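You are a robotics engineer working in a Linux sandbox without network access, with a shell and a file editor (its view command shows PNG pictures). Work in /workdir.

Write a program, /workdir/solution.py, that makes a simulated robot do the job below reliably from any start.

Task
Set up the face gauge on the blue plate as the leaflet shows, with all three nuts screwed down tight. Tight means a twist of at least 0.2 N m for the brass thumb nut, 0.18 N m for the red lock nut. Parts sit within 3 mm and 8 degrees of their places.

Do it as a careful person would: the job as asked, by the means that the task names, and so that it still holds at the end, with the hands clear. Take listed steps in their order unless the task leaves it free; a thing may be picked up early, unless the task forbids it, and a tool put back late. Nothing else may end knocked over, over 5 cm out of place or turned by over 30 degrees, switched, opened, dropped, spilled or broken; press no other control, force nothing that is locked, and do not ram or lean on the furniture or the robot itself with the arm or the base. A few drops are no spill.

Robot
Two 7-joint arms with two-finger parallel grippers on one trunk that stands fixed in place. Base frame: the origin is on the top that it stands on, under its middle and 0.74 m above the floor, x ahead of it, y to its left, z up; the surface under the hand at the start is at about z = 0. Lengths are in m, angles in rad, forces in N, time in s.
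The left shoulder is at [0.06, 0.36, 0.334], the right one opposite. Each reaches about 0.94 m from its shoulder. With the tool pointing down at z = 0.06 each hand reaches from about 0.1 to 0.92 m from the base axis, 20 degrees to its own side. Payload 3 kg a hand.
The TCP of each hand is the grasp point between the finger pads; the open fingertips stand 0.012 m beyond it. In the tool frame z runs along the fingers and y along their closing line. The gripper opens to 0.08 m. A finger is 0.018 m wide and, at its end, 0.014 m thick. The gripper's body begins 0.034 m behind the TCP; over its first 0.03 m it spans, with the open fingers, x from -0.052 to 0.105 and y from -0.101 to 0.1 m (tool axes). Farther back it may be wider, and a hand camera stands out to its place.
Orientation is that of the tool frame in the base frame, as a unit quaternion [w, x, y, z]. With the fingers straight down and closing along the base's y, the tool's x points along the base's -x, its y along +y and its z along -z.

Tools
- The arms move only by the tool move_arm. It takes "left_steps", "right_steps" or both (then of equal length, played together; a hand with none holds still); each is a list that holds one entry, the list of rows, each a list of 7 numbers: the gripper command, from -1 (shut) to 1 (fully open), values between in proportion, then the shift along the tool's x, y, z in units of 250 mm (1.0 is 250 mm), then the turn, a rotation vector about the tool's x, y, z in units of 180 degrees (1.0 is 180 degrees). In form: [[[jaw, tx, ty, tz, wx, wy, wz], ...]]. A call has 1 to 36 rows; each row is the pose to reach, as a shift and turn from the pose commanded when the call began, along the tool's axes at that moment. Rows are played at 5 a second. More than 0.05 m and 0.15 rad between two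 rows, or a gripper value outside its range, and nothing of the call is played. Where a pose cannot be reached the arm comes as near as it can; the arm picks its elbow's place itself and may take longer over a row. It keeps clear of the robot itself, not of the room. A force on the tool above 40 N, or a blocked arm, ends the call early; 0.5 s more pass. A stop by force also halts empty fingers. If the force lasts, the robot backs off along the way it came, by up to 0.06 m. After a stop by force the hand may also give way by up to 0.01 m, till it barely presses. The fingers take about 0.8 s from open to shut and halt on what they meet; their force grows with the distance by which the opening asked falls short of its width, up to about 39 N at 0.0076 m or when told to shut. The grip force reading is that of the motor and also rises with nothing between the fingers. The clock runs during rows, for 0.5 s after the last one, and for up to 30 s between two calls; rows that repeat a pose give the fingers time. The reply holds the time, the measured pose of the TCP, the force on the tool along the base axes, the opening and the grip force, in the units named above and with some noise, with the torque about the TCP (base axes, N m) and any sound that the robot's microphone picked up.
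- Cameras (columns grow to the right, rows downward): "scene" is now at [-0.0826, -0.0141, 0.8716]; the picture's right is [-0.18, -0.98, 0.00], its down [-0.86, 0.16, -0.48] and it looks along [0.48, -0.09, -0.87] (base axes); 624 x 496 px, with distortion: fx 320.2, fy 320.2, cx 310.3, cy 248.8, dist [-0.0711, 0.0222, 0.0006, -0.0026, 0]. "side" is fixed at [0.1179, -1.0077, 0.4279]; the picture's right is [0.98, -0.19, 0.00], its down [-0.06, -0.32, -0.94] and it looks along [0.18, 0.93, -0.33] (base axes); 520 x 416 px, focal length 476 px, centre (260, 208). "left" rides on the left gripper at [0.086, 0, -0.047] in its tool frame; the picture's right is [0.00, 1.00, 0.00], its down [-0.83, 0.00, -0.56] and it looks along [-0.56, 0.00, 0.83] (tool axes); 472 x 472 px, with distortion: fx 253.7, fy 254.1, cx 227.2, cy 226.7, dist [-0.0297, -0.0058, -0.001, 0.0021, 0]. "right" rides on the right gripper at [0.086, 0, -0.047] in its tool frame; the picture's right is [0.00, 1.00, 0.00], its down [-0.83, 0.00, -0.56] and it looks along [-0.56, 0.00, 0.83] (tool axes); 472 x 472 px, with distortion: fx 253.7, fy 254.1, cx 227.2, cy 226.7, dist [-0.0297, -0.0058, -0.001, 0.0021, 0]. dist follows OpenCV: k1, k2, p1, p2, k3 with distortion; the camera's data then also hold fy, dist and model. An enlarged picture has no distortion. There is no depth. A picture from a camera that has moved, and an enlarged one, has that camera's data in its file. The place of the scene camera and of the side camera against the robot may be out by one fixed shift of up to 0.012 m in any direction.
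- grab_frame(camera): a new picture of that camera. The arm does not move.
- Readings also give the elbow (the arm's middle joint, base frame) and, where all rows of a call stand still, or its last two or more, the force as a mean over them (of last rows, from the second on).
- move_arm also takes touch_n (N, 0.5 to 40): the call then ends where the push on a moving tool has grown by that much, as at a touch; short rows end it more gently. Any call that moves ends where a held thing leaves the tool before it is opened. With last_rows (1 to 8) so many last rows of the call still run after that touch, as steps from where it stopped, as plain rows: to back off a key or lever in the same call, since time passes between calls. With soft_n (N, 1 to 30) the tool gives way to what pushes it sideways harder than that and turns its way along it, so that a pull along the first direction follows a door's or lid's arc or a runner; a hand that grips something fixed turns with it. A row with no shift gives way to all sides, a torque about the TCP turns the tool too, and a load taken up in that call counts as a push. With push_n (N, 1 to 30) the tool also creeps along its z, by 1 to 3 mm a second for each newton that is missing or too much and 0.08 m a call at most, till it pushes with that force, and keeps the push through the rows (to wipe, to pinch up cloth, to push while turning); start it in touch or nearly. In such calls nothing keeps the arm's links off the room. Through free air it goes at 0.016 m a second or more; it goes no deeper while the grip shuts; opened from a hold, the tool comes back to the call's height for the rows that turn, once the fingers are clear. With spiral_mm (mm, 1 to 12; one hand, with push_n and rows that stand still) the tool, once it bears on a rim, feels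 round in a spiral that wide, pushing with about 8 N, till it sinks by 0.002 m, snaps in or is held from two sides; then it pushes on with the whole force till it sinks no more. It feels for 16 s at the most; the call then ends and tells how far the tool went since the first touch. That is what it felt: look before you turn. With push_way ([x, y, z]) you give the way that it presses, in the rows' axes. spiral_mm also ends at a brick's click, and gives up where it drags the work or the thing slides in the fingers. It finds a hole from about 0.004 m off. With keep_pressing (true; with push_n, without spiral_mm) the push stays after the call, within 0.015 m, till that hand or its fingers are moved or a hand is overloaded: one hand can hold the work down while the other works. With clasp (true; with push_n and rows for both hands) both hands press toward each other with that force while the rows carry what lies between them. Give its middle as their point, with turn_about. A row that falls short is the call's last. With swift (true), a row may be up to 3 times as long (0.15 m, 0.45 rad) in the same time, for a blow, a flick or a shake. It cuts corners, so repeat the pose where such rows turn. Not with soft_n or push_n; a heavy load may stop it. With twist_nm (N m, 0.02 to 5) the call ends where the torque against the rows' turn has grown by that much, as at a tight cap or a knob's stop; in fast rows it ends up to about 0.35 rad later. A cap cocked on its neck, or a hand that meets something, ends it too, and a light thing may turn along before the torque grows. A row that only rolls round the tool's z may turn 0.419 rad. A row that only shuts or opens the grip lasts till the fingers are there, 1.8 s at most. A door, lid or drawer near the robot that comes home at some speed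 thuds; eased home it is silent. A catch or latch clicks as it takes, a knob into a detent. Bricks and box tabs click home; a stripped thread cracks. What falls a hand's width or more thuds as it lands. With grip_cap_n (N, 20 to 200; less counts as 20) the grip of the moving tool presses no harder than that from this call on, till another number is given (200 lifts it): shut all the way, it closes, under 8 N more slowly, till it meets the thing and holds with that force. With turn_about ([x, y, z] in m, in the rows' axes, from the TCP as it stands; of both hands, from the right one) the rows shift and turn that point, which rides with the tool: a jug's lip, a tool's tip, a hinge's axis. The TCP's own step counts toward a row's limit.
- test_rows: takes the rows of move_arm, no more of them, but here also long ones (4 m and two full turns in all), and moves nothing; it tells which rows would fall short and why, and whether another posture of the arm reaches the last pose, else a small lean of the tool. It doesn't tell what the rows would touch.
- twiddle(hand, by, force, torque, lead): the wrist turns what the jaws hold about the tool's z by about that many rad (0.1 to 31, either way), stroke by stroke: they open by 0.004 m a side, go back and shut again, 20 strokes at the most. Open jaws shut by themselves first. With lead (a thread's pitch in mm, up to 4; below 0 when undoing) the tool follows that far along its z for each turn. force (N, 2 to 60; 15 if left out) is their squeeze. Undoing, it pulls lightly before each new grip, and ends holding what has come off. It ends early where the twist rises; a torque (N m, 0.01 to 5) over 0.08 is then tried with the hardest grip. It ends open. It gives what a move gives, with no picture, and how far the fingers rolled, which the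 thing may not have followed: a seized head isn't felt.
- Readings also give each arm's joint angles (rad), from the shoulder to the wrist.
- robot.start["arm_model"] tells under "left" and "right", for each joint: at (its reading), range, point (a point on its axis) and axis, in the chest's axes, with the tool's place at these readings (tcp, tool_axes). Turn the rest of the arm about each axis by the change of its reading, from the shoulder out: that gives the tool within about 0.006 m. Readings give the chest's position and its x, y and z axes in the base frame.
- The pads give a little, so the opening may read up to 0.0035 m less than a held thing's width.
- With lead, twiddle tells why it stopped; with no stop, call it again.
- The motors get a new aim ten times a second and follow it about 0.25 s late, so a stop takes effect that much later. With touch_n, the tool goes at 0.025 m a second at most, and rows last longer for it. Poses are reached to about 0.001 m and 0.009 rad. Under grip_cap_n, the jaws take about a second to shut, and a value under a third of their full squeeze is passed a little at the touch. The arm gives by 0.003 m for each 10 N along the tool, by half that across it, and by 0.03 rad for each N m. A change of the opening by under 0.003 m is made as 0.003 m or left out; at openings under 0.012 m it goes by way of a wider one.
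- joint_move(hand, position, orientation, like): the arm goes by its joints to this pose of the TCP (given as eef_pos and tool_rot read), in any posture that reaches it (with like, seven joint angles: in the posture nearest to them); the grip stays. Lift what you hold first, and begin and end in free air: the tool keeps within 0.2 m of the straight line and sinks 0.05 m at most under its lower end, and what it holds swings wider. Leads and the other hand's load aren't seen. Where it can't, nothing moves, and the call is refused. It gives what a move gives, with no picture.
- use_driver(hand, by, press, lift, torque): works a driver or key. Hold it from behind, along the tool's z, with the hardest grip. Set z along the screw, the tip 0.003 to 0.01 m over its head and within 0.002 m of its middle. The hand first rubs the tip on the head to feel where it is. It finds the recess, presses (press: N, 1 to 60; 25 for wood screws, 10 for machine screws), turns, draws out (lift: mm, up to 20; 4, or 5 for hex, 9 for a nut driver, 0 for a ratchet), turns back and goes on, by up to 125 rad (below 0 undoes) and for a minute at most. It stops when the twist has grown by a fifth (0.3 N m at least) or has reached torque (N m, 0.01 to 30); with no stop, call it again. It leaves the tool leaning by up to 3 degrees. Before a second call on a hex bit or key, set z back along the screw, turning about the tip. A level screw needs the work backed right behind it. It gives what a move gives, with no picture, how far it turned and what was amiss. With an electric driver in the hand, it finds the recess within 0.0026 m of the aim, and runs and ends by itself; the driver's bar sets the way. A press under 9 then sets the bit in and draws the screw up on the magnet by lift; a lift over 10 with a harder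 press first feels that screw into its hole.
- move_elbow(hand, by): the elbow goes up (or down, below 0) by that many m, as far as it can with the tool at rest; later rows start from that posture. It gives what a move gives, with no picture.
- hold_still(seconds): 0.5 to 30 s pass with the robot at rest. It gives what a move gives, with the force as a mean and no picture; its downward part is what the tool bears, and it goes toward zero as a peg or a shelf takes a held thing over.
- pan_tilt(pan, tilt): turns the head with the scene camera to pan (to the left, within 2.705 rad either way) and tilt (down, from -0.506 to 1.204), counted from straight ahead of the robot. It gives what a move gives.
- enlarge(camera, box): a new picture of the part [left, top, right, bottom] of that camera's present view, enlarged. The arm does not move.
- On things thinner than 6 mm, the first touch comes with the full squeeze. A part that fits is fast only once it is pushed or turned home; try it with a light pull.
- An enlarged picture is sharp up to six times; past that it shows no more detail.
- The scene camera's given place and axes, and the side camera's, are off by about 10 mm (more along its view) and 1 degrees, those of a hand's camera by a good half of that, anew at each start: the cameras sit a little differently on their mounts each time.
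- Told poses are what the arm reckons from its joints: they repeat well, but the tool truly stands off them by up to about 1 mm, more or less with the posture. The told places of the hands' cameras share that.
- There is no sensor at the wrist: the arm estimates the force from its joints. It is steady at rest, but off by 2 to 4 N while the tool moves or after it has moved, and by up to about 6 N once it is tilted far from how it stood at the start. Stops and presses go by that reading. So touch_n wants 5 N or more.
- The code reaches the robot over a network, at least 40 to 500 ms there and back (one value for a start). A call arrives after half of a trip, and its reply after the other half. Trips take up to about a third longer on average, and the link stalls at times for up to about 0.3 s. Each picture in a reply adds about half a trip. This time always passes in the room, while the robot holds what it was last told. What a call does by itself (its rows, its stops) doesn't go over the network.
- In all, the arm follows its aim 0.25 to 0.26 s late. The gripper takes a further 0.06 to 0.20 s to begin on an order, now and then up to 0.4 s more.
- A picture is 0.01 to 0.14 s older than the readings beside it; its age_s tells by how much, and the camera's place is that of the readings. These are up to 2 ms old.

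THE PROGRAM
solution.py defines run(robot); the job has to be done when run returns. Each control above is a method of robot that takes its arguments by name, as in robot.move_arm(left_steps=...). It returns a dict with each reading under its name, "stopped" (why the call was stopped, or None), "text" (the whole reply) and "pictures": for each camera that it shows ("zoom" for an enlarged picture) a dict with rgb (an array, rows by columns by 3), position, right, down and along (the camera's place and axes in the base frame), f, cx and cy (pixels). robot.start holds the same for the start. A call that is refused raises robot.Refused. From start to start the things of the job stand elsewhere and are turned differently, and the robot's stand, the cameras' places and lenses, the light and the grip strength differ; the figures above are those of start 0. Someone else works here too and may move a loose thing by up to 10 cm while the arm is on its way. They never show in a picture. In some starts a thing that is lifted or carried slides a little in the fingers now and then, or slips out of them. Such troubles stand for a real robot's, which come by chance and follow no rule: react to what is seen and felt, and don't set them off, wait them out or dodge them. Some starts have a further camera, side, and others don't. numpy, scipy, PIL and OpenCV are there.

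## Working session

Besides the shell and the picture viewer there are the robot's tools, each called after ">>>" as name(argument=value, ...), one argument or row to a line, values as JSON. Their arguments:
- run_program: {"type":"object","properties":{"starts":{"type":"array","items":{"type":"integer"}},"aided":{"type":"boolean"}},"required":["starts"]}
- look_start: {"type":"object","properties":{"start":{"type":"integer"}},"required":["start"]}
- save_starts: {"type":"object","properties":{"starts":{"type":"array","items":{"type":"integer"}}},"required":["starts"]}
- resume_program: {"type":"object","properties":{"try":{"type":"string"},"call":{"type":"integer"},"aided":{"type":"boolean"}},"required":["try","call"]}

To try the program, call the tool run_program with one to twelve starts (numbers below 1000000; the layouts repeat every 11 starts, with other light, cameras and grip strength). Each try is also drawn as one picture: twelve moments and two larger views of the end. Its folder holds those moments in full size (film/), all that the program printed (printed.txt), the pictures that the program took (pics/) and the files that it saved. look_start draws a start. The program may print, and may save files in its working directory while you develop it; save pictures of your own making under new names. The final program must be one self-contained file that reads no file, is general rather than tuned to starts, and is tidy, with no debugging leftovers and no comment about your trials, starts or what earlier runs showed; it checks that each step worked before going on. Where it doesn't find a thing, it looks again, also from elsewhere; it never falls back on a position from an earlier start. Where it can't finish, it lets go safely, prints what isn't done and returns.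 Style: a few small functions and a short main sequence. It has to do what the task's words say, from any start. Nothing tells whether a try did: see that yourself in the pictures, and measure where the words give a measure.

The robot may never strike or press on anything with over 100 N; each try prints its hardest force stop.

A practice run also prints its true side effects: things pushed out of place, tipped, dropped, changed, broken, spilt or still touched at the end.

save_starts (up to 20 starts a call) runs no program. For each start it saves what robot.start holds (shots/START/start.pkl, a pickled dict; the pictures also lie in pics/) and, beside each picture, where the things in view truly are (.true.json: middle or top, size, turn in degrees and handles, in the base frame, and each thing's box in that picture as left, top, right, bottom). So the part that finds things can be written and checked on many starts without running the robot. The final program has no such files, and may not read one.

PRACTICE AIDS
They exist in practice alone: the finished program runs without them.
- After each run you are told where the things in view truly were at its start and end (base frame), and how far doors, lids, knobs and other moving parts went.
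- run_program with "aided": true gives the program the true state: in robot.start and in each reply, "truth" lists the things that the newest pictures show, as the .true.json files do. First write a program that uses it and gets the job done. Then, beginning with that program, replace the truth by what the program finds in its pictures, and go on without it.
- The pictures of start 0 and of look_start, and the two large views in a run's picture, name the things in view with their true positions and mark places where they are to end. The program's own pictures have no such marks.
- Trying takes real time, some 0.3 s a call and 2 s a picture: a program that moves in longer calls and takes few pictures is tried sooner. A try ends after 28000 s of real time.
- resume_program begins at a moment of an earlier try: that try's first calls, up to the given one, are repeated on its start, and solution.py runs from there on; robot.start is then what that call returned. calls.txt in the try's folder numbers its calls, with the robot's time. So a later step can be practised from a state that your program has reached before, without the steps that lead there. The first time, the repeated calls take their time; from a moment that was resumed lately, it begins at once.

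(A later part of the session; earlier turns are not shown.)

```bash
cd /workdir && cat /tmp/mock0.txt | tail -60 && ls && cat dev/exp7.py && cat dev/state.py | head -50
```

```text
__pycache__
build.py
dev
pics
runs
shots
solution.py
src
start0
view


def run(robot):
    bench, steps = resumed(robot); arm = bench.arms[0]; arm.jaws = 0.0377
    def yaw():
        t = robot.grab_frame(camera="left")["truth"]
        return [(x["name"][:3], x["yaw"], x["centre"][2]) for x in t if x["name"] in ("red lock nut", "square column", "dial gauge")]
    def tw(by, torque, force=15):
        arm.read(robot.twiddle(hand=arm.name, by=by, force=force, torque=torque, lead=math.copysign(1.0, by)))
        log("twiddle", by, torque, brief(arm.reply), arm.tool[2, 3], arm.width, yaw())
    log(yaw())
    for torque in (0.05, 0.1, 0.15, 0.2, 0.25, 0.3, 0.4, 0.6):
        tw(9 if torque < 0.06 else 4, torque)
        arm.set_jaws(SHUT); arm.move(arm.tool @ turn(-1.0 * Z)); log("undone", yaw()); arm.set_jaws(0.0377)
    arm.set_jaws(SHUT)
    for way, n in ((1, 18), (-1, 12)):
        for i in range(n):
            arm.move(arm.tool @ turn(way * 0.09 * Z), hold=0); first = arm.reply["left_wrist_torque"][2]
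            r = [robot.hold_still(seconds=0.5)["left_wrist_torque"][2] for _ in range(3)]
            log("step", way, arm.joints[6], first, r, yaw())

STATE = 'gASVKBYAAAAAAAB9lCiMBXBsYXRllIwWbnVtcHkuX2NvcmUubXVsdGlhcnJheZSMDF9yZWNvbnN0cnVjdJSTlIwFbnVtcHmUjAduZGFycmF5lJOUSwCFlEMBYpSHlFKUKEsBSwRLBIaUaAWMBWR0eXBllJOUjAJmOJSJiIeUUpQoSwOMATyUTk5OSv////9K/////0sAdJRiiUOATfJhaf//7z/SAqUSeatAPw6dj6ArBEK/6ep2aTvl0j8d4IckfKxAvzAslq3//+8/9nRhK32+LL8szmm7C32uv5ge1d07A0I/CxQ21t/HLD/6jfGh///vP0ShQIpkn5Y/AAAAAAAAAAAAAAAAAAAAAAAAAAAAAAAAAAAAAAAA8D+UdJRijARoZWFklGgEaAdLAIWUaAmHlFKUKEsBSwRLBIaUaBGJQ4B6tiKv9v/vP/xPJ1eacDc/zA9Dc7c9aL9EpZxWy1FTv7OEePz6ATm/lWK/P7v/7z+wbnYIj5CAvwBw7DO8J3W/czsmRnI3aD+6S63DIZGAP6DMOziy/+8/gFe6gFzEfb8AAAAAAAAAAAAAAAAAAAAAAAAAAAAAAAAAAAAAAADwP5R0lGKMBm1vdW50c5RdlChoBGgHSwCFlGgJh5RSlChLAUsESwSGlGgRiUOA1diZRuD/7z8SswL/nuFcv7XDnV5eV3U/plyELYtQ/b5OH+faHVZdPwSpwdbe/+8/00CYhtzVdb9l07ZKCMBfP73IbbZtTXW/H8sGL4/fdT8Kuwi8xf/vP1PWEzu5bUg/AAAAAAAAAAAAAAAAAAAAAAAAAAAAAAAAAAAAAAAA8D+UdJRiaARoB0sAhZRoCYeUUpQoSwFLBEsEhpRoEYlDgNalia7y/+8/r+oam95taj86ci3C5M5Yv3uBU6MbbWM/s4664JBrar9FIOKJ9P/vPxTGvYBL1Uc//bO6KJtVaz8eQFNws9hYP9Yyc5lKrEe/p3GMCv3/7z8jFC29Eb19vwAAAAAAAAAAAAAAAAAAAAAAAAAAAAAAAAAAAAAAAPA/lHSUYmWMB2xlYWZsZXSUXZRoBGgHSwCFlGgJh5RSlChLAUsESwSGlGgRiUOAZF4umZL/7z9cXUGzMeuEv6YFaqHn0fa+dks0lx4l4T9wzCrYMeuEP7u3opiS/+8/toVQtQwhCj9fXomR3BjKv+zc2QL0SPY+97RjNIk+Cr9LxTT////vP954HdGHk9E+AAAAAAAAAAAAAAAAAAAAAAAAAAAAAAAAAAAAAAAA8D+UdJRiYYwEamF3c5RdlChHP7R64UeuFHtHP5hR64UeuFJljAZ0aGluZ3OUXZQojARyYWNrlGgEaAdLAIWUaAmHlFKUKEsBSwRLBIaUaBGJQ4CTTcqAOWHvPxPk0vssFMk/RkLyM3saCr94/3oqKcTSPwcdxAUtFMm/nztIWTlh7z+eucccYfQ4v3lmEO8dRcg/WSHD7rEI+75FMzneOBw5Pwnvadj//+8/pZ7cvb7ABz8AAAAAAAAAAAAAAAAAAAAAAAAAAAAAAAAAAAAAAADwP5R0lGKJh5SMBXN0YW5klGgEaAdLAIWUaAmHlFKUKEsBSwRLBIaUaBGJQ4C5maYl/f/vPzFijDS78Fo/m3uuHioYIT8wYMx9LELbP+X5k5K08Fq/mRqeKf3/7z9goYdKjuEIv8LM5TCe7sE/b8rA6MYaIb+vfNKiw8QIPyZc1Pr//+8/8gYZyPmjnT4AAAAAAAAAAAAAAAAAAAAAAAAAAAAAAAAAAAAAAADwP5R0lGKJh5SMBGRpYWyUaARoB0sAhZRoCYeUUpQoSwFLBEsEhpRoEYlDgE3yYWn//+8/0gKlEnmrQD8OnY+gKwRCv3CH5ING0tc/HeCHJHysQL8wLJat///vP/Z0YSt9viy/y/+CsNqDrr+YHtXdOwNCPwsUNtbfxyw/+o3xof//7z/VW64Q0ZC0PwAAAAAAAAAAAAAAAAAAAAAAAAAAAAAAAAAAAAAAAPA/lHSUYoiHlIwGY29sdW1ulGgEaAdLAIWUaAmHlFKUKEsBSwRLBIaUaBGJQ4BN8mFp///vP9ICpRJ5q0A/Dp2PoCsEQr9Wqre6zNLXPx3ghyR8rEC/MCyWrf//7z/2dGErfb4sv/fK6Wwugq6/mB7V3TsDQj8LFDbW38csP/qN8aH//+8/9+BiD32qlj8AAAAAAAAAAAAAAAAAAAAAAAAAAAAAAAAAAAAAAADwP5R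0lGKIh5SMBWNsYW1wlGgEaAdLAIWUaAmHlFKUKEsBSwRLBIaUaBGJQ4DRAQGxbHzcP99kz3fNp+y/JYIE4vcV9T5Gx8gGsVnPP8gt63fNp+w/csQLsWx83D+0JaVHt+nGvuK9mtOt2M2/+ksgsRdI277yAq9sJCj0Pvey4////+8/l/p8LKwttr4AAAAAAAAAAAAAAAAAAAAAAAAAAAAAAAAAAAAAAADwP5R0lGKJh5RoV2gEaAdLAIWUaAmHlFKUKEsBSwRLBIaUaBGJQ4An8t2PKmzsv2RtVeqeZ92/r5aKVoC+0r4RlbnEhrzIP15mW+qeZ90/XvTXjyps7L/G1lDtk3Tivrm70HS7ssC/MZpsszHXcz624jsTubLkvj9O+f///+8/oQUyL+IQmr4AAAAAAAAAAAAAAAAAAAAAAAAAAAAAAAAAAAAAAADwP5R0lGKJh5SMBXBpbG90lGgEaAdLAIWUaAmHlFKUKEsBSwRLBIaUaBGJQ4D7OPPdUf/vP1sVvSIvZIq/a9U6580Z0D69li2vChfaP99uSyMvZIo/Z/vy3VH/7z9MDW5DmbTRvqXiK3PsAao/FdvAOxu+z74BpjFpVunRPkjD/f///+8/U8xhRI6Jjz8AAAAAAAAAAAAAAAAAAAAAAAAAAAAAAAAAAAAAAADwP5R0lGKJh5SMBmJ1dHRvbpRoBGgHSwCFlGgJh5RSlChLAUsESwSGlGgRiUOA3Va5PQD77z/ZnqBWVuKhv7zcIjLBILC+jEasm083wj+DSqpWVuKhP2Gmtz0A++8/4RfAQJkM1T4nwWGbJE6tv9iwUM6uWqo+pw5TV10t1b6rNP7////vP/mbgSlnk4g/AAAAAAAAAAAAAAAAAAAAAAAAAAAAAAAAAAAAAAAA8D+UdJRiiYeUaG5oBGgHSwCFlGgJh5RSlChLAUsESwSGlGgRiUOADnTYnZHh7z8JVCLPlwu2vxEy7yXYBe2+tU3u83zyxD/PHIzPlwu2P3WY4Z2R4e8/lKUMboZQ2z5a2MCWsVWdPwm1THMqves+w8s9ZRcb4L6f7O/////vPx/zK56ekog/AAAAAAAAAAAAAAAAAAAAAAAAAAAAAAAAAAAAAAAA8D+UdJRiiYeUaG5oBGgHSwCFlGgJh5RSlChLAUsESwSGlGgRiUOAgRyaeJ797z9Wyjj+1K+Yv5qdlst8euA+sgTBYXK33D/PtGP+1K+YP287nnie/e8/wWLTGxRJs75HqBgjCtiyPxhSsCNiauC+bijcCz91tj6Zqvv////vP4OA2QVik4g/AAAAAAAAAAAAAAAAAAAAAAAAAAAAAAAAAAAAAAAA8D+UdJRiiYeUjAZzbGVldmWUaARoB0sAhZRoCYeUUpQoSwFLBEsEhpRoEYlDgLgTFigTrO8/CB3nMnBGwj/XUJdUdb2ovnj1U40HKsc/BGvnMnBGwr86EBYoE6zvP/ccBAbAmqm+WJcKdFVFib/PPaK8uNSkPiNflu3a36w+MOz/////7z/MvRAX186svgAAAAAAAAAAAAAAAAAAAAAAAAAAAAAAAAAAAAAAAPA/lHSUYomHlIwHcmVkIG51dJRoBGgHSwCFlGgJh5RSlChLAUsESwSGlGgRiUOAJyhUkt/t7z+dRBLPTwWxP89HD98GDdi+DCR+k5LP2j+Ta1vPTwWxvzBcS5Lf7e8/GPw+88DV6b4GhDCnlo3Kvxx6Jhbxj9Q+ea4jI82T6j7GT/P////vP70cCdTF2sa+AAAAAAAAAAAAAAAAAAAAAAAAAAAAAAAAAAAAAAAA8D+UdJRiiYeUjAlicmFzcyBudXSUaARoB0sAhZRoCYeUUpQoSwFLBEsEhpRoEYlDgJ9ZLGYU+u8/ae62Ezt2oz8apsALKYL3vsRVGjyByNY/v6xSEjt2o78ByEtmFPrvP7ZfIFvI6d8+xMmzNW8p0L/AH12Acsv3Pg8VoO7XUNy+M3vZ////7z8W2Nr6qbXUPgAAAAAAAAAAAAAAAAAAAAAAAAAAAAAAAAAAAAAAAPA/lHSUYomHlGiUaARoB0sAhZRoCYeUUpQoSwFLBEsEhpRoEYlDgODfINRb7+8/ITZRPihPsL+5raTbfdLoPrXRxefGQdY/A6dJPyhPsD9jhA3UW+/vP6MwEvOYxfS+mXTAWFFv1b8Z6jWpCSDmvnJFOvI1hfU+5mfb////7z/OH905emSrPgAAAAAAAAAAAAAAAAAAAAAAAAAAAAAAAAAAAAAAAPA/lHSUYomHlGiEaARoB0sAhZRoCYeUUpQoSwFLBEsEhpRoEYlDgJ7iRcmi5+8/Na4CrrS6s78D3AVKUDQGv9BKUwkaM9U/MhQJs7S6sz/y3IPJoufvPzL50jhJBfw+NtzHvHttyr+4bV9Z/g4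FP/O85+oaXP++X6tT////7z+atBadtNnWvgAAAAAAAAAAAAAAAAAAAAAAAAAAAAAAAAAAAAAAAPA/lHSUYomHlIwEcmluZ5RoBGgHSwCFlGgJh5RSlChLAUsESwSGlGgRiUOAt8xEYYf27z9tdLhl7JyoP7Fb9C3pWyO/H4dWNKw93T+0u2Fj7Jyov8VrIWeH9u8/0FiSq9Kg1j79kArUBC6fv7eg0CniXiM/iDp9FW+2vD6D6SL6///vP7Bpz/BSHua+AAAAAAAAAAAAAAAAAAAAAAAAAAAAAAAAAAAAAAAA8D+UdJRiiYeUZYwFc2VhdHOUXZQoXZQoTk5OZV2UTmFdlE5hXZQoTk5lXZQoTk5lXZQoTk5lXZRLA2FdlEsCYV2UTmFljAVzdGFydJR9lCiMCWFybV9tb2RlbJR9lCiMBGxlZnSUfZQojAJhdJRdlChHP+BUn5SFXaJHv8A97ngYP5JHP7mlZX+2mYVHQADVVxS5y2hHP4w97ngYP5JHP/KeJYT0xudHP+NXU6PsAvNljAVyYW5nZZRdlChdlChHwAbmEoOQQtlHQAbmEoOQQtllXZQoR7/7pWV/tpmFRz/7pWV/tpmFZV2UKEfABuYSg5BC2UdABuYSg5BC2WVdlChHP7rO7g88s+VHQAhLgn+hoM9lXZQoR8AG5hKDkELZR0AG5hKDkELZZV2UKEe/4m5Dqnm7rkdACP49HMEA52VdlChHwA0ukk8ifQNHQACdkrf+CK9lZYwFcG9pbnSUXZQoXZQoRz+uuFHrhR64Rz/XCj1wo9cKRwAAAAAAAAAAZV2UKEc/rrhR64UeuEc/1wo9cKPXCkcAAAAAAAAAAGVdlChHP5mz0HyEtd1HP9hJul41P31HP9QQYk3S8aplXZQoRz+3k92X9itrRz/VSVGCqZMMRz/UuscQyylfZV2UKEc/2iaAnUlRg0c/vNnoPkJa7kc/z7FbVz6rNmVdlChHP9omgJ1JUYNHP7zZ6D5CWu5HP8+xW1c+qzZlXZQoRz/eyLQ5WBBiRz+wDRtxdY4iRz/B/y5I6KceZWWMBGF4aXOUXZQoXZQoRwAAAAAAAAAARwAAAAAAAAAAR7/wAAAAAAAAZV2UKEc/30HyEtdzGUc/6+xW1c+qzkcAAAAAAAAAAGVdlChHP7xDLKV6eGxHv6+kP+XJHRVHv+++dsi0OVhlXZQoRz/iUeuFHrhSRz/qO801qFh5Rz+KAnUlRgqmZV2UKEe/6C6xxDLKWEc/4LHEMspXqEc/2VgQYk3S8mVdlChHP+It4A0bcXZHP+pWBBiTdLxHAAAAAAAAAABlXZQoRwAAAAAAAAAARwAAAAAAAAAARz/wAAAAAAAAZWWMBnNsaWRlc5RdlCiJiYmJiYmJZYwDdGNwlF2UKEc/3si0OVgQYkc/sA0bcXWOIkc/pMmF8G9pRGWMCXRvb2xfYXhlc5RdlChdlChHv/AAAAAAAABHvyo24uscQy1HAAAAAAAAAABlXZQoR78qNuLrHEMtRz/wAAAAAAAARwAAAAAAAAAAZV2UKEcAAAAAAAAAAEcAAAAAAAAAAEe/8AAAAAAAAGVldYwFcmlnaHSUfZQoaMNdlChHv72UB4lhPTJHv9XK6nR9gF5HP519v0h/y5JHQASqKxcE/0NHP4lf7aZhKDlHP+zHo5ggHNZHv7jXnQpnYg9laMVdlChdlChHwAbmEoOQQtlHQAbmEoOQQtllXZQoR7/7pWV/tpmFRz/7pWV/tpmFZV2UKEfABuYSg5BC2UdABuYSg5BC2WVdlChHP7rO7g88s+VHQAhLgn+hoM9lXZQoR8AG5hKDkELZR0AG5hKDkELZZV2UKEe/4m5Dqnm7rkdACP49HMEA52VdlChHwA0ukk8ifQNHQACdkrf+CK9lZWjOXZQoXZQoRz+uuFHrhR64R7/XCj1wo9cKRwAAAAAAAAAAZV2UKEc/rrhR64UeuEe/1wo9cKPXCkcAAAAAAAAAAGVdlChHv6bwBo24usdHv9ZCWu5jH4pHP9MQyylenhtlXZQoRz+gvg3tKIznR7/Wrn1WbPQfRz/U01qFh5PeZV2UKEc/2IMSbpeNUEe/2MfigkC3gEc/w1P3ztkWh2VdlChHP9iDEm6XjVBHv9jH4oJAt4BHP8NT987ZFodlXZQoRz/eHk92X9iuR7/ZUYKpkwvhRz+meg+QlruZZWVo112UKF2UKEcAAAAAAAAAAEcAAAAAAAAAAEc/8AAAAAAAAGVdlChHP719v0h/y5JHP+/JHRTjvNNHAAAAAAAAAABlXZQoR7/VOpKjBVMmRz+jtkWhysCDRz/uKcd5prULZV2UKEc/tprULDye7Uc/7+ANG3F1jke/g6kqMFUyYWVdlChHP+juYx+KCQNHv7M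zMzMzMzNHv+Pqs2eg+QllXZQoRz+4k3S8an76Rz/v2lEZzgdfRz8aNuLrHEMtZV2UKEe/QGJN0vGp/Ec/Kjbi6xxDLUe/8AAAAAAAAGVlaOBdlCiJiYmJiYmJZWjiXZQoRz/eHKwIMSbpR7/ZUYKpkwvhR7+suSOinHeaZWjkXZQoXZQoR7/wAAAAAAAAR79KNuLrHEMtRz9AYk3S8an8ZV2UKEe/Sjbi6xxDLUc/8AAAAAAAAEc/Kjbi6xxDLWVdlChHv0BiTdLxqfxHPyo24uscQy1Hv/AAAAAAAABlZXV1jA5jaGVzdCBwb3NpdGlvbpRdlChHvxo24uscQy1HAAAAAAAAAABHP9Vh5Pdl/YtldYwFY2FsbHOUS6CMBGxlbnOUfZQojARsZWZ0lH2UKIwBZpRHQG+2ZmZmZmaMAmN4lEdAbGZmZmZmZowCY3mUR0BsVmZmZmZmdYwFcmlnaHSUfZQoahEBAABHQG+2ZmZmZmaMAmN4lEdAbGZmZmZmZowCY3mUR0BsVmZmZmZmdXV1Lg=='
```

>>> resume_program(
  try="019_start228",
  call=189,
  aided=true,
)

```text
start 228: the program ran to its end; ended at 928 s after 200 calls; force stops 0; side effects: fx knob is still touched; picture: runs/020_start228/film.png
truly, at the start (base frame, m): rest button middle [0.142, -0.058, 0.012], turned -39.0 degrees; rest button middle [0.164, 0.028, 0.012], turned -24.0 degrees; rest button middle [0.448, 0.073, 0.012], turned 107.0 degrees; centring pilot middle [0.407, 0.051, 0.025], turned 67.0 degrees; green-banded ring middle [0.457, -0.031, 0.008], turned -117.0 degrees; riser sleeve middle [0.181, -0.013, 0.014], turned -68.0 degrees; strap clamp middle [0.192, -0.13, 0.006], turned -27.0 degrees; riser sleeve middle [0.331, -0.207, 0.014], turned 22.0 degrees; strap clamp middle [0.245, -0.233, 0.006], turned -117.0 degrees; square column middle [0.315, 0.17, 0.056], turned -101.0 degrees; dial gauge middle [0.095, 0.05, 0.015], turned 77.0 degrees; brass thumb nut middle [0.356, -0.253, 0.008], turned -167.0 degrees; brass thumb nut middle [0.349, -0.337, 0.008], turned -149.0 degrees; red lock nut middle [0.419, -0.208, 0.008], turned -27.0 degrees; leaflet middle [0.625, -0.203, 0.133], turned -87.0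 degrees; dial stand middle [0.425, 0.14, 0.025], turned -90.0 degrees
truly, at the end (base frame, m): rest button middle [0.142, -0.058, 0.012], turned -39.0 degrees; rest button middle [0.164, 0.028, 0.012], turned -24.0 degrees; rest button middle [0.448, 0.073, 0.012], turned 107.0 degrees; centring pilot middle [0.407, 0.051, 0.025], turned 67.0 degrees; green-banded ring middle [0.457, -0.031, 0.008], turned -117.0 degrees; riser sleeve middle [0.181, -0.013, 0.014], turned -68.0 degrees; strap clamp middle [0.192, -0.13, 0.006], turned -27.0 degrees; riser sleeve middle [0.331, -0.207, 0.014], turned 22.0 degrees; strap clamp middle [0.245, -0.233, 0.006], turned -117.0 degrees; square column middle [0.372, -0.06, 0.056], turned -178.0 degrees; dial gauge middle [0.345, -0.061, 0.096], turned -89.0 degrees; brass thumb nut middle [0.356, -0.253, 0.008], turned -167.0 degrees; brass thumb nut middle [0.349, -0.337, 0.008], turned -149.0 degrees; red lock nut middle [0.372, -0.06, 0.102], turned -22.0 degrees; dial stand middle [0.425, 0.14, 0.025], turned -90.0 degrees; pin rack middle [0.293, 0.189, 0.011], turned -101.0 degrees
```

```bash
cd /workdir && cut -c1-330 runs/020_start228/log.txt | head -90; cat /tmp/mock0.txt | tail -30
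```

```text
[ 641|  2] [('squ', -180.0, 0.056), ('dia', -90.0, 0.095), ('red', 95.0, 0.102)]
[ 701|  2] twiddle 9 0.05 ['fingers rolled: 2.164', 'strokes: 5', 'stopped: the twist at the wrist rose to the torque asked for'] 0.1109 0.0377 [('squ', -180.0, 0.056), ('dia', -90.0, 0.095), ('red', -31.0, 0.102)]
[ 712|  2] undone [('squ', -179.0, 0.056), ('dia', -89.0, 0.095), ('red', 26.0, 0.102)]
[ 742|  2] twiddle 4 0.1 ['fingers rolled: 1.117', 'strokes: 3', 'stopped: the twist at the wrist rose to the torque asked for'] 0.1106 0.0377 [('squ', -179.0, 0.056), ('dia', -89.0, 0.095), ('red', -49.0, 0.102)]
[ 753|  2] undone [('squ', -179.0, 0.056), ('dia', -89.0, 0.095), ('red', 8.0, 0.102)]
[ 782|  2] twiddle 4 0.15 ['fingers rolled: 0.733', 'strokes: 2', 'stopped: the twist at the wrist rose to the torque asked for'] 0.1105 0.0377 [('squ', -180.0, 0.056), ('dia', -90.0, 0.095), ('red', -51.0, 0.102)]
[ 793|  2] undone [('squ', -180.0, 0.056), ('dia', -90.0, 0.095), ('red', 6.0, 0.102)]
[ 823|  2] twiddle 4 0.2 ['fingers rolled: 0.733', 'strokes: 2', 'stopped: the twist at the wrist rose to the torque asked for'] 0.1105 0.0379 [('squ', -179.0, 0.056), ('dia', -89.0, 0.095), ('red', -56.0, 0.102)]
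[ 834|  2] undone [('squ', -179.0, 0.056), ('dia', -89.0, 0.095), ('red', 0.0, 0.102)]
[ 867|  2] twiddle 4 0.25 ['fingers rolled: 3.997', 'strokes: 3'] 0.1104 0.0376 [('squ', 178.0, 0.056), ('dia', -92.0, 0.096), ('red', -63.0, 0.102)]
[ 877|  2] undone [('squ', -179.0, 0.056), ('dia', -89.0, 0.096), ('red', -22.0, 0.102)]
[ 924|  3] twiddle 4 0.3 ['fingers rolled: 3.84', 'strokes: 4', 'stopped: the twist at the wrist rose to the torque asked for'] 0.1103 0.0377 [('squ', 180.0, 0.056), ('dia', -91.0, 0.096), ('red', -62.0, 0.102)]
[ 935|  3] undone [('squ', -179.0, 0.056), ('dia', -89.0, 0.096), ('red', -8.0, 0.102)]
[ 957|  3] twiddle 4 0.4 ['fingers rolled: 3.997', 'strokes: 2'] 0.1105 0.0372 [('squ', 178.0, 0.056), ('dia', -92.0, 0.096), ('red', -62.0, 0.102)]
[ 968|  3] undone [('squ', -178.0, 0.056), ('dia', -88.0, 0.096), ('red', -4.0, 0.102)]
[1001|  3] twiddle 4 0.6 ['fingers rolled: 3.997', 'strokes: 2'] 0.1109 0.0384 [('squ', 178.0, 0.056), ('dia', -92.0, 0.096), ('red', -63.0, 0.101)]
[1011|  3] undone [('squ', -178.0, 0.056), ('dia', -89.0, 0.096), ('red', -20.0, 0.102)]
[1028|  3] step 1 -2.4 0.08 [0.08, 0.09, 0.09] [('squ', 178.0, 0.056), ('dia', -92.0, 0.096), ('red', -25.0, 0.102)]
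[1039|  3] step 1 -2.477 0.11 [0.08, 0.09, 0.09] [('squ', 178.0, 0.056), ('dia', -92.0, 0.096), ('red', -30.0, 0.102)]
[1051|  3] step 1 -2.559 0.2 [0.21, 0.19, 0.19] [('squ', 178.0, 0.056), ('dia', -92.0, 0.096), ('red', -36.0, 0.102)]
[1062|  3] step 1 -2.639 0.16 [0.17, 0.17, 0.18] [('squ', 178.0, 0.056), ('dia', -92.0, 0.096), ('red', -41.0, 0.102)]
[1072|  3] step 1 -2.721 0.24 [0.22, 0.22, 0.2] [('squ', 178.0, 0.056), ('dia', -92.0, 0.096), ('red', -46.0, 0.101)]
[1083|  3] step 1 -2.805 0.15 [0.12, 0.11, 0.11] [('squ', 178.0, 0.056), ('dia', -92.0, 0.096), ('red', -51.0, 0.101)]
[1094|  3] step 1 -2.88 0.4 [0.3, 0.28, 0.28] [('squ', 178.0, 0.056), ('dia', -93.0, 0.096), ('red', -55.0, 0.101)]
[1104|  3] step 1 -2.957 0.26 [0.2, 0.17, 0.16] [('squ', 178.0, 0.056), ('dia', -93.0, 0.096), ('red', -59.0, 0.101)]
[1116|  3] step 1 -3.04 0.34 [0.27, 0.21, 0.2] [('squ', 178.0, 0.056), ('dia', -93.0, 0.096), ('red', -64.0, 0.101)]
[1127|  3] step 1 -3.115 0.5 [0.36, 0.27, 0.26] [('squ', 178.0, 0.056), ('dia', -93.0, 0.096), ('red', -67.0, 0.101)]
[1137|  3] step 1 -3.196 0.33 [0.28, 0.24, 0.22] [('squ', 178.0, 0.056), ('dia', -93.0, 0.096), ('red', -67.0, 0.101)]
[1147|  3] step 1 -3.281 0.3 [0.25, 0.26, 0.27] [('squ', 178.0, 0.056), ('dia', -93.0, 0.096), ('red', -67.0, 0.101)]
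[1157|  3] step 1 -3.367 0.27 [0.23, 0.24, 0.24] [('squ', 178.0, 0.056), ('dia', -93.0, 0.096), ('red', -68.0, 0.101)]
[1168|  3] step 1 -3.447 -0.04 [-0.04, -0.03, -0.04] [('squ', 178.0, 0.056), ('dia', -93.0, 0.096), ('red', -67.0, 0.101)]
[1179|  3] step 1 -3.529 0.21 [0.2, 0.2, 0.21] [('squ', 178.0, 0.056), ('dia', -93.0, 0.096), ('red', -68.0, 0.101)]
[1191|  3] step 1 -3.604 0.39 [0.28, 0.22, 0.19] [('squ', 178.0, 0.056), ('dia', -93.0, 0.096), ('red', -68.0, 0.101)]
[1201|  3] step 1 -3.637 0.24 [0.19, 0.14, 0.15] [('squ', 178.0, 0.056), ('dia', -93.0, 0.096), ('red', -69.0, 0.101)]
[1211|  3] step 1 -3.646 0.31 [0.31, 0.31, 0.31] [('squ', 178.0, 0.056), ('dia', -93.0, 0.096), ('red', -69.0, 0.101)]
[1223|  3] step -1 -3.56 -0.12 [-0.1, -0.11, -0.09] [('squ', -178.0, 0.056), ('dia', -89.0, 0.096), ('red', -65.0, 0.101)]
[1233|  3] step -1 -3.475 0.0 [0.04, 0.03, 0.04] [('squ', -178.0, 0.056), ('dia', -89.0, 0.096), ('red', -65.0, 0.101)]
[1245|  3] step -1 -3.393 0.02 [0.01, 0.01, 0.02] [('squ', -178.0, 0.056), ('dia', -89.0, 0.096), ('red', -65.0, 0.101)]
[1256|  3] step -1 -3.309 -0.07 [0.03, 0.08, 0.11] [('squ', -178.0, 0.056), ('dia', -89.0, 0.096), ('red', -64.0, 0.101)]
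[1268|  3] step -1 -3.215 -0.15 [-0.06, -0.03, 0.01] [('squ', -178.0, 0.056), ('dia', -89.0, 0.096), ('red', -59.0, 0.101)]
[1279|  3] step -1 -3.131 -0.19 [-0.12, -0.06, -0.05] [('squ', -178.0, 0.056), ('dia', -89.0, 0.096), ('red', -54.0, 0.101)]
[1290|  3] step -1 -3.044 -0.16 [-0.1, -0.08, -0.09] [('squ', -178.0, 0.056), ('dia', -89.0, 0.096), ('red', -49.0, 0.101)]
[1300|  3] step -1 -2.953 0.07 [0.09, 0.1, 0.1] [('squ', -178.0, 0.056), ('dia', -89.0, 0.096), ('red', -43.0, 0.101)]
[1312|  3] step -1 -2.866 -0.1 [-0.07, -0.08, -0.06] [('squ', -178.0, 0.056), ('dia', -89.0, 0.096), ('red', -38.0, 0.101)]
[1323|  3] step -1 -2.777 0.15 [0.15, 0.16, 0.14] [('squ', -178.0, 0.056), ('dia', -89.0, 0.096), ('red', -33.0, 0.102)]
[1335|  3] step -1 -2.69 0.12 [0.15, 0.15, 0.15] [('squ', -178.0, 0.056), ('dia', -89.0, 0.096), ('red', -28.0, 0.102)]
[1346|  3] step -1 -2.601 0.08 [0.1, 0.09, 0.09] [('squ', -178.0, 0.056), ('dia', -89.0, 0.096), ('red', -22.0, 0.102)]
L3 s0 OK 276 s [2, 8, 65, 14, 29, 22, 19, 19, 11, 2, 23, 22, 3, 12, 23] {'move': 186, 'joint': 96, 'head': 1} 
    ['hand-over button', 'hand-over pilot'] 
    []
L5 s0 OK 265 s [2, 10, 9, 11, 106, 5, 9, 8, 1, 1, 15, 23, 2, 3, 60] {'move': 192, 'joint': 78, 'head': 1} 
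    [] 
    ['short left [ 0.295 -0.01   0.127] *1', 'laid red nut [ 0.19  -0.24   0.008] 0.2 *2']
L4 s0 OK 224 s [2, 7, 8, 11, 16, 7, 29, 10, 2, 8, 18, 17, 3, 66, 22] {'move': 199, 'joint': 72, 'head': 1} 
    ['hand-over button'] 
    ['short right [ 0.225 -0.027  0.085] *1', 'laid clamp [ 0.28  -0.3    0.006] 0.2 *1', 'laid dial [ 0.37  -0.27   0.015] 0.2 *1']
```

```bash
cd /workdir && cat src/80_job.py src/90_main.py
```

```text
# ---------------------------------------------------------------- the job

def find_in_seat(bench, seat):
    """Looks from some side whether a part that has gone missing is in the seat; tells whether it is."""
    thing = Thing(seat.kind, seat_pose(bench, seat))
    arm = take_vantage(bench, bench.arms, thing.middle(), 0.2, RANDOM.uniform(0, 2 * math.pi, 4))
    height = height_in_seat(bench, arm, thing, seat) if arm else None
    if height is not None:
        bench.things.append(thing)
        if height < 4 * MM and not seat.lead:
            seat.fill(thing, seat_pose(bench, seat))
    return height is not None


def find_again(bench, seat):
    """Looks for what was lost or moved: in the seat and close by first, then with the head, then all over the bench."""
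    place = seat_pose(bench, seat)[:3, 3]
    near, bench.doubt = place if bench.doubt is None else bench.doubt, None
    kinds = [kind for kind in KINDS.values() if kind.name in PINCHES and bench.missing(kind)]
    if seat.kind in kinds and np.linalg.norm((near - place)[:2]) < 0.08 and any(find_in_seat(bench, seat) for _ in range(2)):
        return
    if kinds:
        glance(bench, near)
    if not kinds or any(bench.missing(kind) for kind in kinds):
        survey(bench, bench_picture(bench), (0.6, 0.38))
    search(bench, [seat.kind, *kinds], near)
    if not bench.loose(seat.kind):
        raise Trouble(f"no {seat.kind.name} was found")


def examine(bench, thing):
    """Takes a close look at a thing from wherever a hand's camera can see it."""
    thing.examined = True
    arm = take_vantage(bench, bench.arms, thing.middle(), 0.2)
    if arm:
        inspect(bench, arm, thing)


def shift_aside(bench, thing):
    """Moves a loose thing to a free spot; tells whether there was a way to."""
    hold = thing.kind.name in PINCHES and plan_shift(bench, thing)
    if hold:
        log("shift aside", thing.kind.name)  # DEBUG
        pick(bench, thing, hold, lambda: plan_shift(bench, thing))
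        if hold.arm.load or bench.other(hold.arm).load:
            put_down(bench, bench.holder())
    return bool(hold)


def in_the_way(bench, seat):
    """The loose things that lie where the seat's part has to go."""
    place = seat_pose(bench, seat)
    return [thing for thing in bench.loose() if any(
        clearance(thing.shape, thing.pose, [(seat.kind.shape, shift(z=up) @ place)]) < 2 * MM for up in (0, seat.depth / 2, seat.depth))]


def make_way(bench, seat, things):
    """Moves one thing that may be keeping these parts from the seat: one on or near the seat, one near them, or one of them."""
    crowded = not one_handed(bench.arms, seat.kind, seat_station(bench, things[0], seat))
    spots = np.array([seat_pose(bench, seat)[:3, 3]] if crowded else [thing.middle() for thing in things])
    apart = {other: np.linalg.norm(spots - other.middle(), axis=1).min() - other.shape.radius for other in bench.loose()}
    nearby = sorted((other for other in apart if apart[other] < 0.08), key=lambda other: (other.shifts, other not in things, apart[other]))
    if not any(shift_aside(bench, other) for other in in_the_way(bench, seat) or nearby):
        bench.barred.clear()
        bench.doubt = spots[0]
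        raise Trouble(f"there is no way to take the {seat.kind.name}")


def fetch(bench, seat):
    """Picks up a part for the seat, or else moves what keeps it from that."""
    place, blocking = seat_pose(bench, seat)[:3, 3], in_the_way(bench, seat)
    things = sorted(bench.loose(seat.kind), key=lambda thing: np.linalg.norm(thing.middle() - place) - thing.pose[2, 2] - 3 * (thing in blocking))
    for thing in things:
        hold = set(blocking) <= {thing} and plan_pick(bench, thing, seat)
        if hold:
            return pick(bench, thing, hold, lambda: plan_pick(bench, thing, seat))
    unsure = next((thing for thing in blocking or things if not thing.examined), None)
    return examine(bench, unsure) if unsure else make_way(bench, seat, things)


def deliver(bench, arm, seat):
    """Takes the held thing one stage nearer to the seat: into it, into the other hand, or to a better place to be gripped."""
    if arm.load.kind is not seat.kind or arm.load.tries >= 3:
        return put_down(bench, arm)
    target = seat_station(bench, arm.load, seat, above=MM)
    hold = target.hold(arm, held_grip(arm))
    log("deliver", hold and hold.cost, describe(held_grip(arm)))  # DEBUG
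    if not hold or hold.cost > 14:
        measure_load(bench, arm)
        hold, take = target.hold(arm, held_grip(arm)), plan_take(bench, arm, target)
        if take and (not hold or hold.cost > 14):
            return hand_over(bench, arm, take, target)
    return insert(bench, arm, seat, hold) if hold else put_down(bench, arm)


def recover(bench, seat, trouble):
    """Lifts the hands clear of the work, and forgets where a lost thing was."""
    if isinstance(trouble, Lost) and not bench.holder():
        bench.things.remove(trouble.thing)
        bench.doubt, bench.unsure = trouble.near, [(seat.kind.shape, seat_pose(bench, seat))]
    for arm in bench.arms:
        if arm.tool[2, 3] < 0.1:
            arm.slide((0.1 - arm.tool[2, 3]) * Z, pace=0.015, touch_n=10)


def install(bench, seat):
    """Gets a part into its seat, going on from whatever state each stage leaves."""
    trouble = None
    for _ in range(40):
        try:
            if trouble:
                pending, trouble = trouble, None
                recover(bench, seat, pending)
            if bench.holder():
                deliver(bench, bench.holder(), seat)
            elif bench.doubt is not None or not bench.loose(seat.kind):
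                find_again(bench, seat)
            else:
                fetch(bench, seat)
        except (Trouble, bench.robot.Refused) as error:
            trouble = error
            print(f"{seat.kind.name}: {error}")
            log("TROUBLE", error)  # DEBUG
        if seat.thing:
            bench.barred.clear()
            bench.unsure = []
            return
    raise Trouble(f"the {seat.kind.name} could not be fitted")


def clear_away(bench):
    """Lays down whatever is still held and takes both hands away from the work."""
    for _ in range(3):
        try:
            if bench.holder():
                put_down(bench, bench.holder())
            for arm in bench.arms:
                bench.park(arm)
            return
        except (Trouble, bench.robot.Refused) as error:
            print(error)


def run(robot):
    bench = Bench(robot)
    seats = [seat for step in leaflet_steps() for seat in step]
    try:
        get_bearings(bench)
        for seat in seats:
            install(bench, seat)
    except (Trouble, robot.Refused) as error:
        print(error)
    clear_away(bench)
    undone = [seat.kind.name for seat in seats if not seat.thing]
    print("Not fitted: " + ", ".join(undone) if undone else "The face gauge is set up and its three nuts are tight.")
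```

```bash
cd /workdir && grep -h "twiddle" runs/01[0-9]*/log.txt | cut -c1-220 | head -80; wc -l src/*
```

```text
[ 833|113] twiddle None [0.22, -0.74, 4.83] [-0.9, 1.3, 2.1] [1.744, 0.335, -0.625, 2.498, 0.518, 0.4, 2.072] ['t: 584.7', 'fingers rolled: 18.151', 'strokes: 7'] 0.0389
[ 909|113] twiddle None [0.22, -0.44, 1.93] [-1.5, 0.3, 3.6] [1.733, 0.346, -0.614, 2.491, 0.511, 0.407, 2.091] ['t: 647.3', 'fingers rolled: 15.708', 'strokes: 6'] 0.0389
[ 971|113] twiddle the twist at the wrist rose to the torque asked for [-0.18, -0.14, 0.73] [-1.6, 0.6, 1.6] [1.365, 0.288, -0.286, 2.513, 0.197, 0.349, 1.204] ['t: 684.6', 'fingers rolled: 5.114', 'strokes: 4', 'stopped
[1451|267] twiddle None [-2.09, -3.34, 3.4] [-1.4, 0.9, 1.8] [0.841, 0.122, 0.058, 2.777, -0.031, 0.237, 1.829] ['t: 1100.1', 'fingers rolled: 17.628', 'strokes: 7'] 0.0396
[1510|267] twiddle None [-1.79, -3.44, 0.1] [-3.0, 0.4, 2.0] [0.801, 0.134, 0.089, 2.77, -0.077, 0.244, 1.868] ['t: 1161.7', 'fingers rolled: 15.708', 'strokes: 6'] 0.0403
[1565|267] twiddle the twist at the wrist rose to the torque asked for [-1.89, -3.34, -1.0] [-1.3, -0.5, 1.9] [0.656, 0.141, 0.22, 2.77, -0.105, 0.237, 1.082] ['t: 1199.0', 'fingers rolled: 5.376', 'strokes: 4', 'stopped
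[1611|230] twiddle [0.2949, -0.0599, 0.0812] [0.3, 0.8, -1.3] -3.313 0.0389 ['fingers rolled: 19.722', 'strokes: 7']
[1690|230] twiddle [0.295, -0.0598, 0.0805] [-1.0, -0.3, -0.6] -3.311 0.0389 ['fingers rolled: 15.708', 'strokes: 6']
[1741|230] twiddle [0.2946, -0.0597, 0.0813] [0.6, -0.2, -1.6] -2.281 0.0386 ['fingers rolled: 5.096', 'strokes: 4', 'stopped: the twist at the wrist rose to the torque asked for']
[ 990|224] twiddle [0.3703, -0.059, 0.1131] [-0.9, -1.0, 0.8] -3.396 0.0377 ['fingers rolled: 19.548', 'strokes: 7']
[1089|224] twiddle [0.3702, -0.0585, 0.1117] [0.2, -0.6, -1.2] -3.37 0.0377 ['fingers rolled: 15.708', 'strokes: 6']
[1164|224] twiddle [0.3717, -0.0596, 0.1116] [0.2, 0.7, -2.5] -1.145 0.0377 ['fingers rolled: 6.789', 'strokes: 5', 'stopped: the twist at the wrist rose to the torque asked for']
[1297|229] twiddle [0.3727, -0.0603, 0.1099] [-1.0, -1.8, -2.1] -2.323 0.0374 ['fingers rolled: 6.004', 'strokes: 4']
[ 737|139] twiddle [0.3704, -0.0084, 0.1151] [0.6, -1.6, 0.5] 1.733 0.0378 ['fingers rolled: 17.279', 'strokes: 7']
[ 831|139] twiddle [0.3706, -0.0085, 0.1119] [1.6, -0.7, 0.8] 1.735 0.0378 ['fingers rolled: 15.708', 'strokes: 6']
[ 906|139] twiddle [0.3709, -0.0098, 0.1098] [1.8, 0.5, 0.9] 0.026 0.0377 ['fingers rolled: 7.575', 'strokes: 5', 'stopped: the twist at the wrist rose to the torque asked for']
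[1079|147] twiddle [0.3703, -0.0094, 0.1092] [-2.2, 0.4, -1.1] -2.234 0.0374 ['fingers rolled: 6.004', 'strokes: 6']
   102 src/00_head.py
    14 src/05_debug.py
   101 src/10_shapes.py
    65 src/20_models.py
    43 src/25_kinds.py
   178 src/30_vision.py
   218 src/35_finding.py
   242 src/40_arms.py
   156 src/50_world.py
   248 src/55_grips.py
   214 src/60_bench.py
    79 src/65_seats.py
    92 src/70_handling.py
   218 src/75_taking.py
   130 src/80_job.py
    27 src/90_main.py
  2127 total
```

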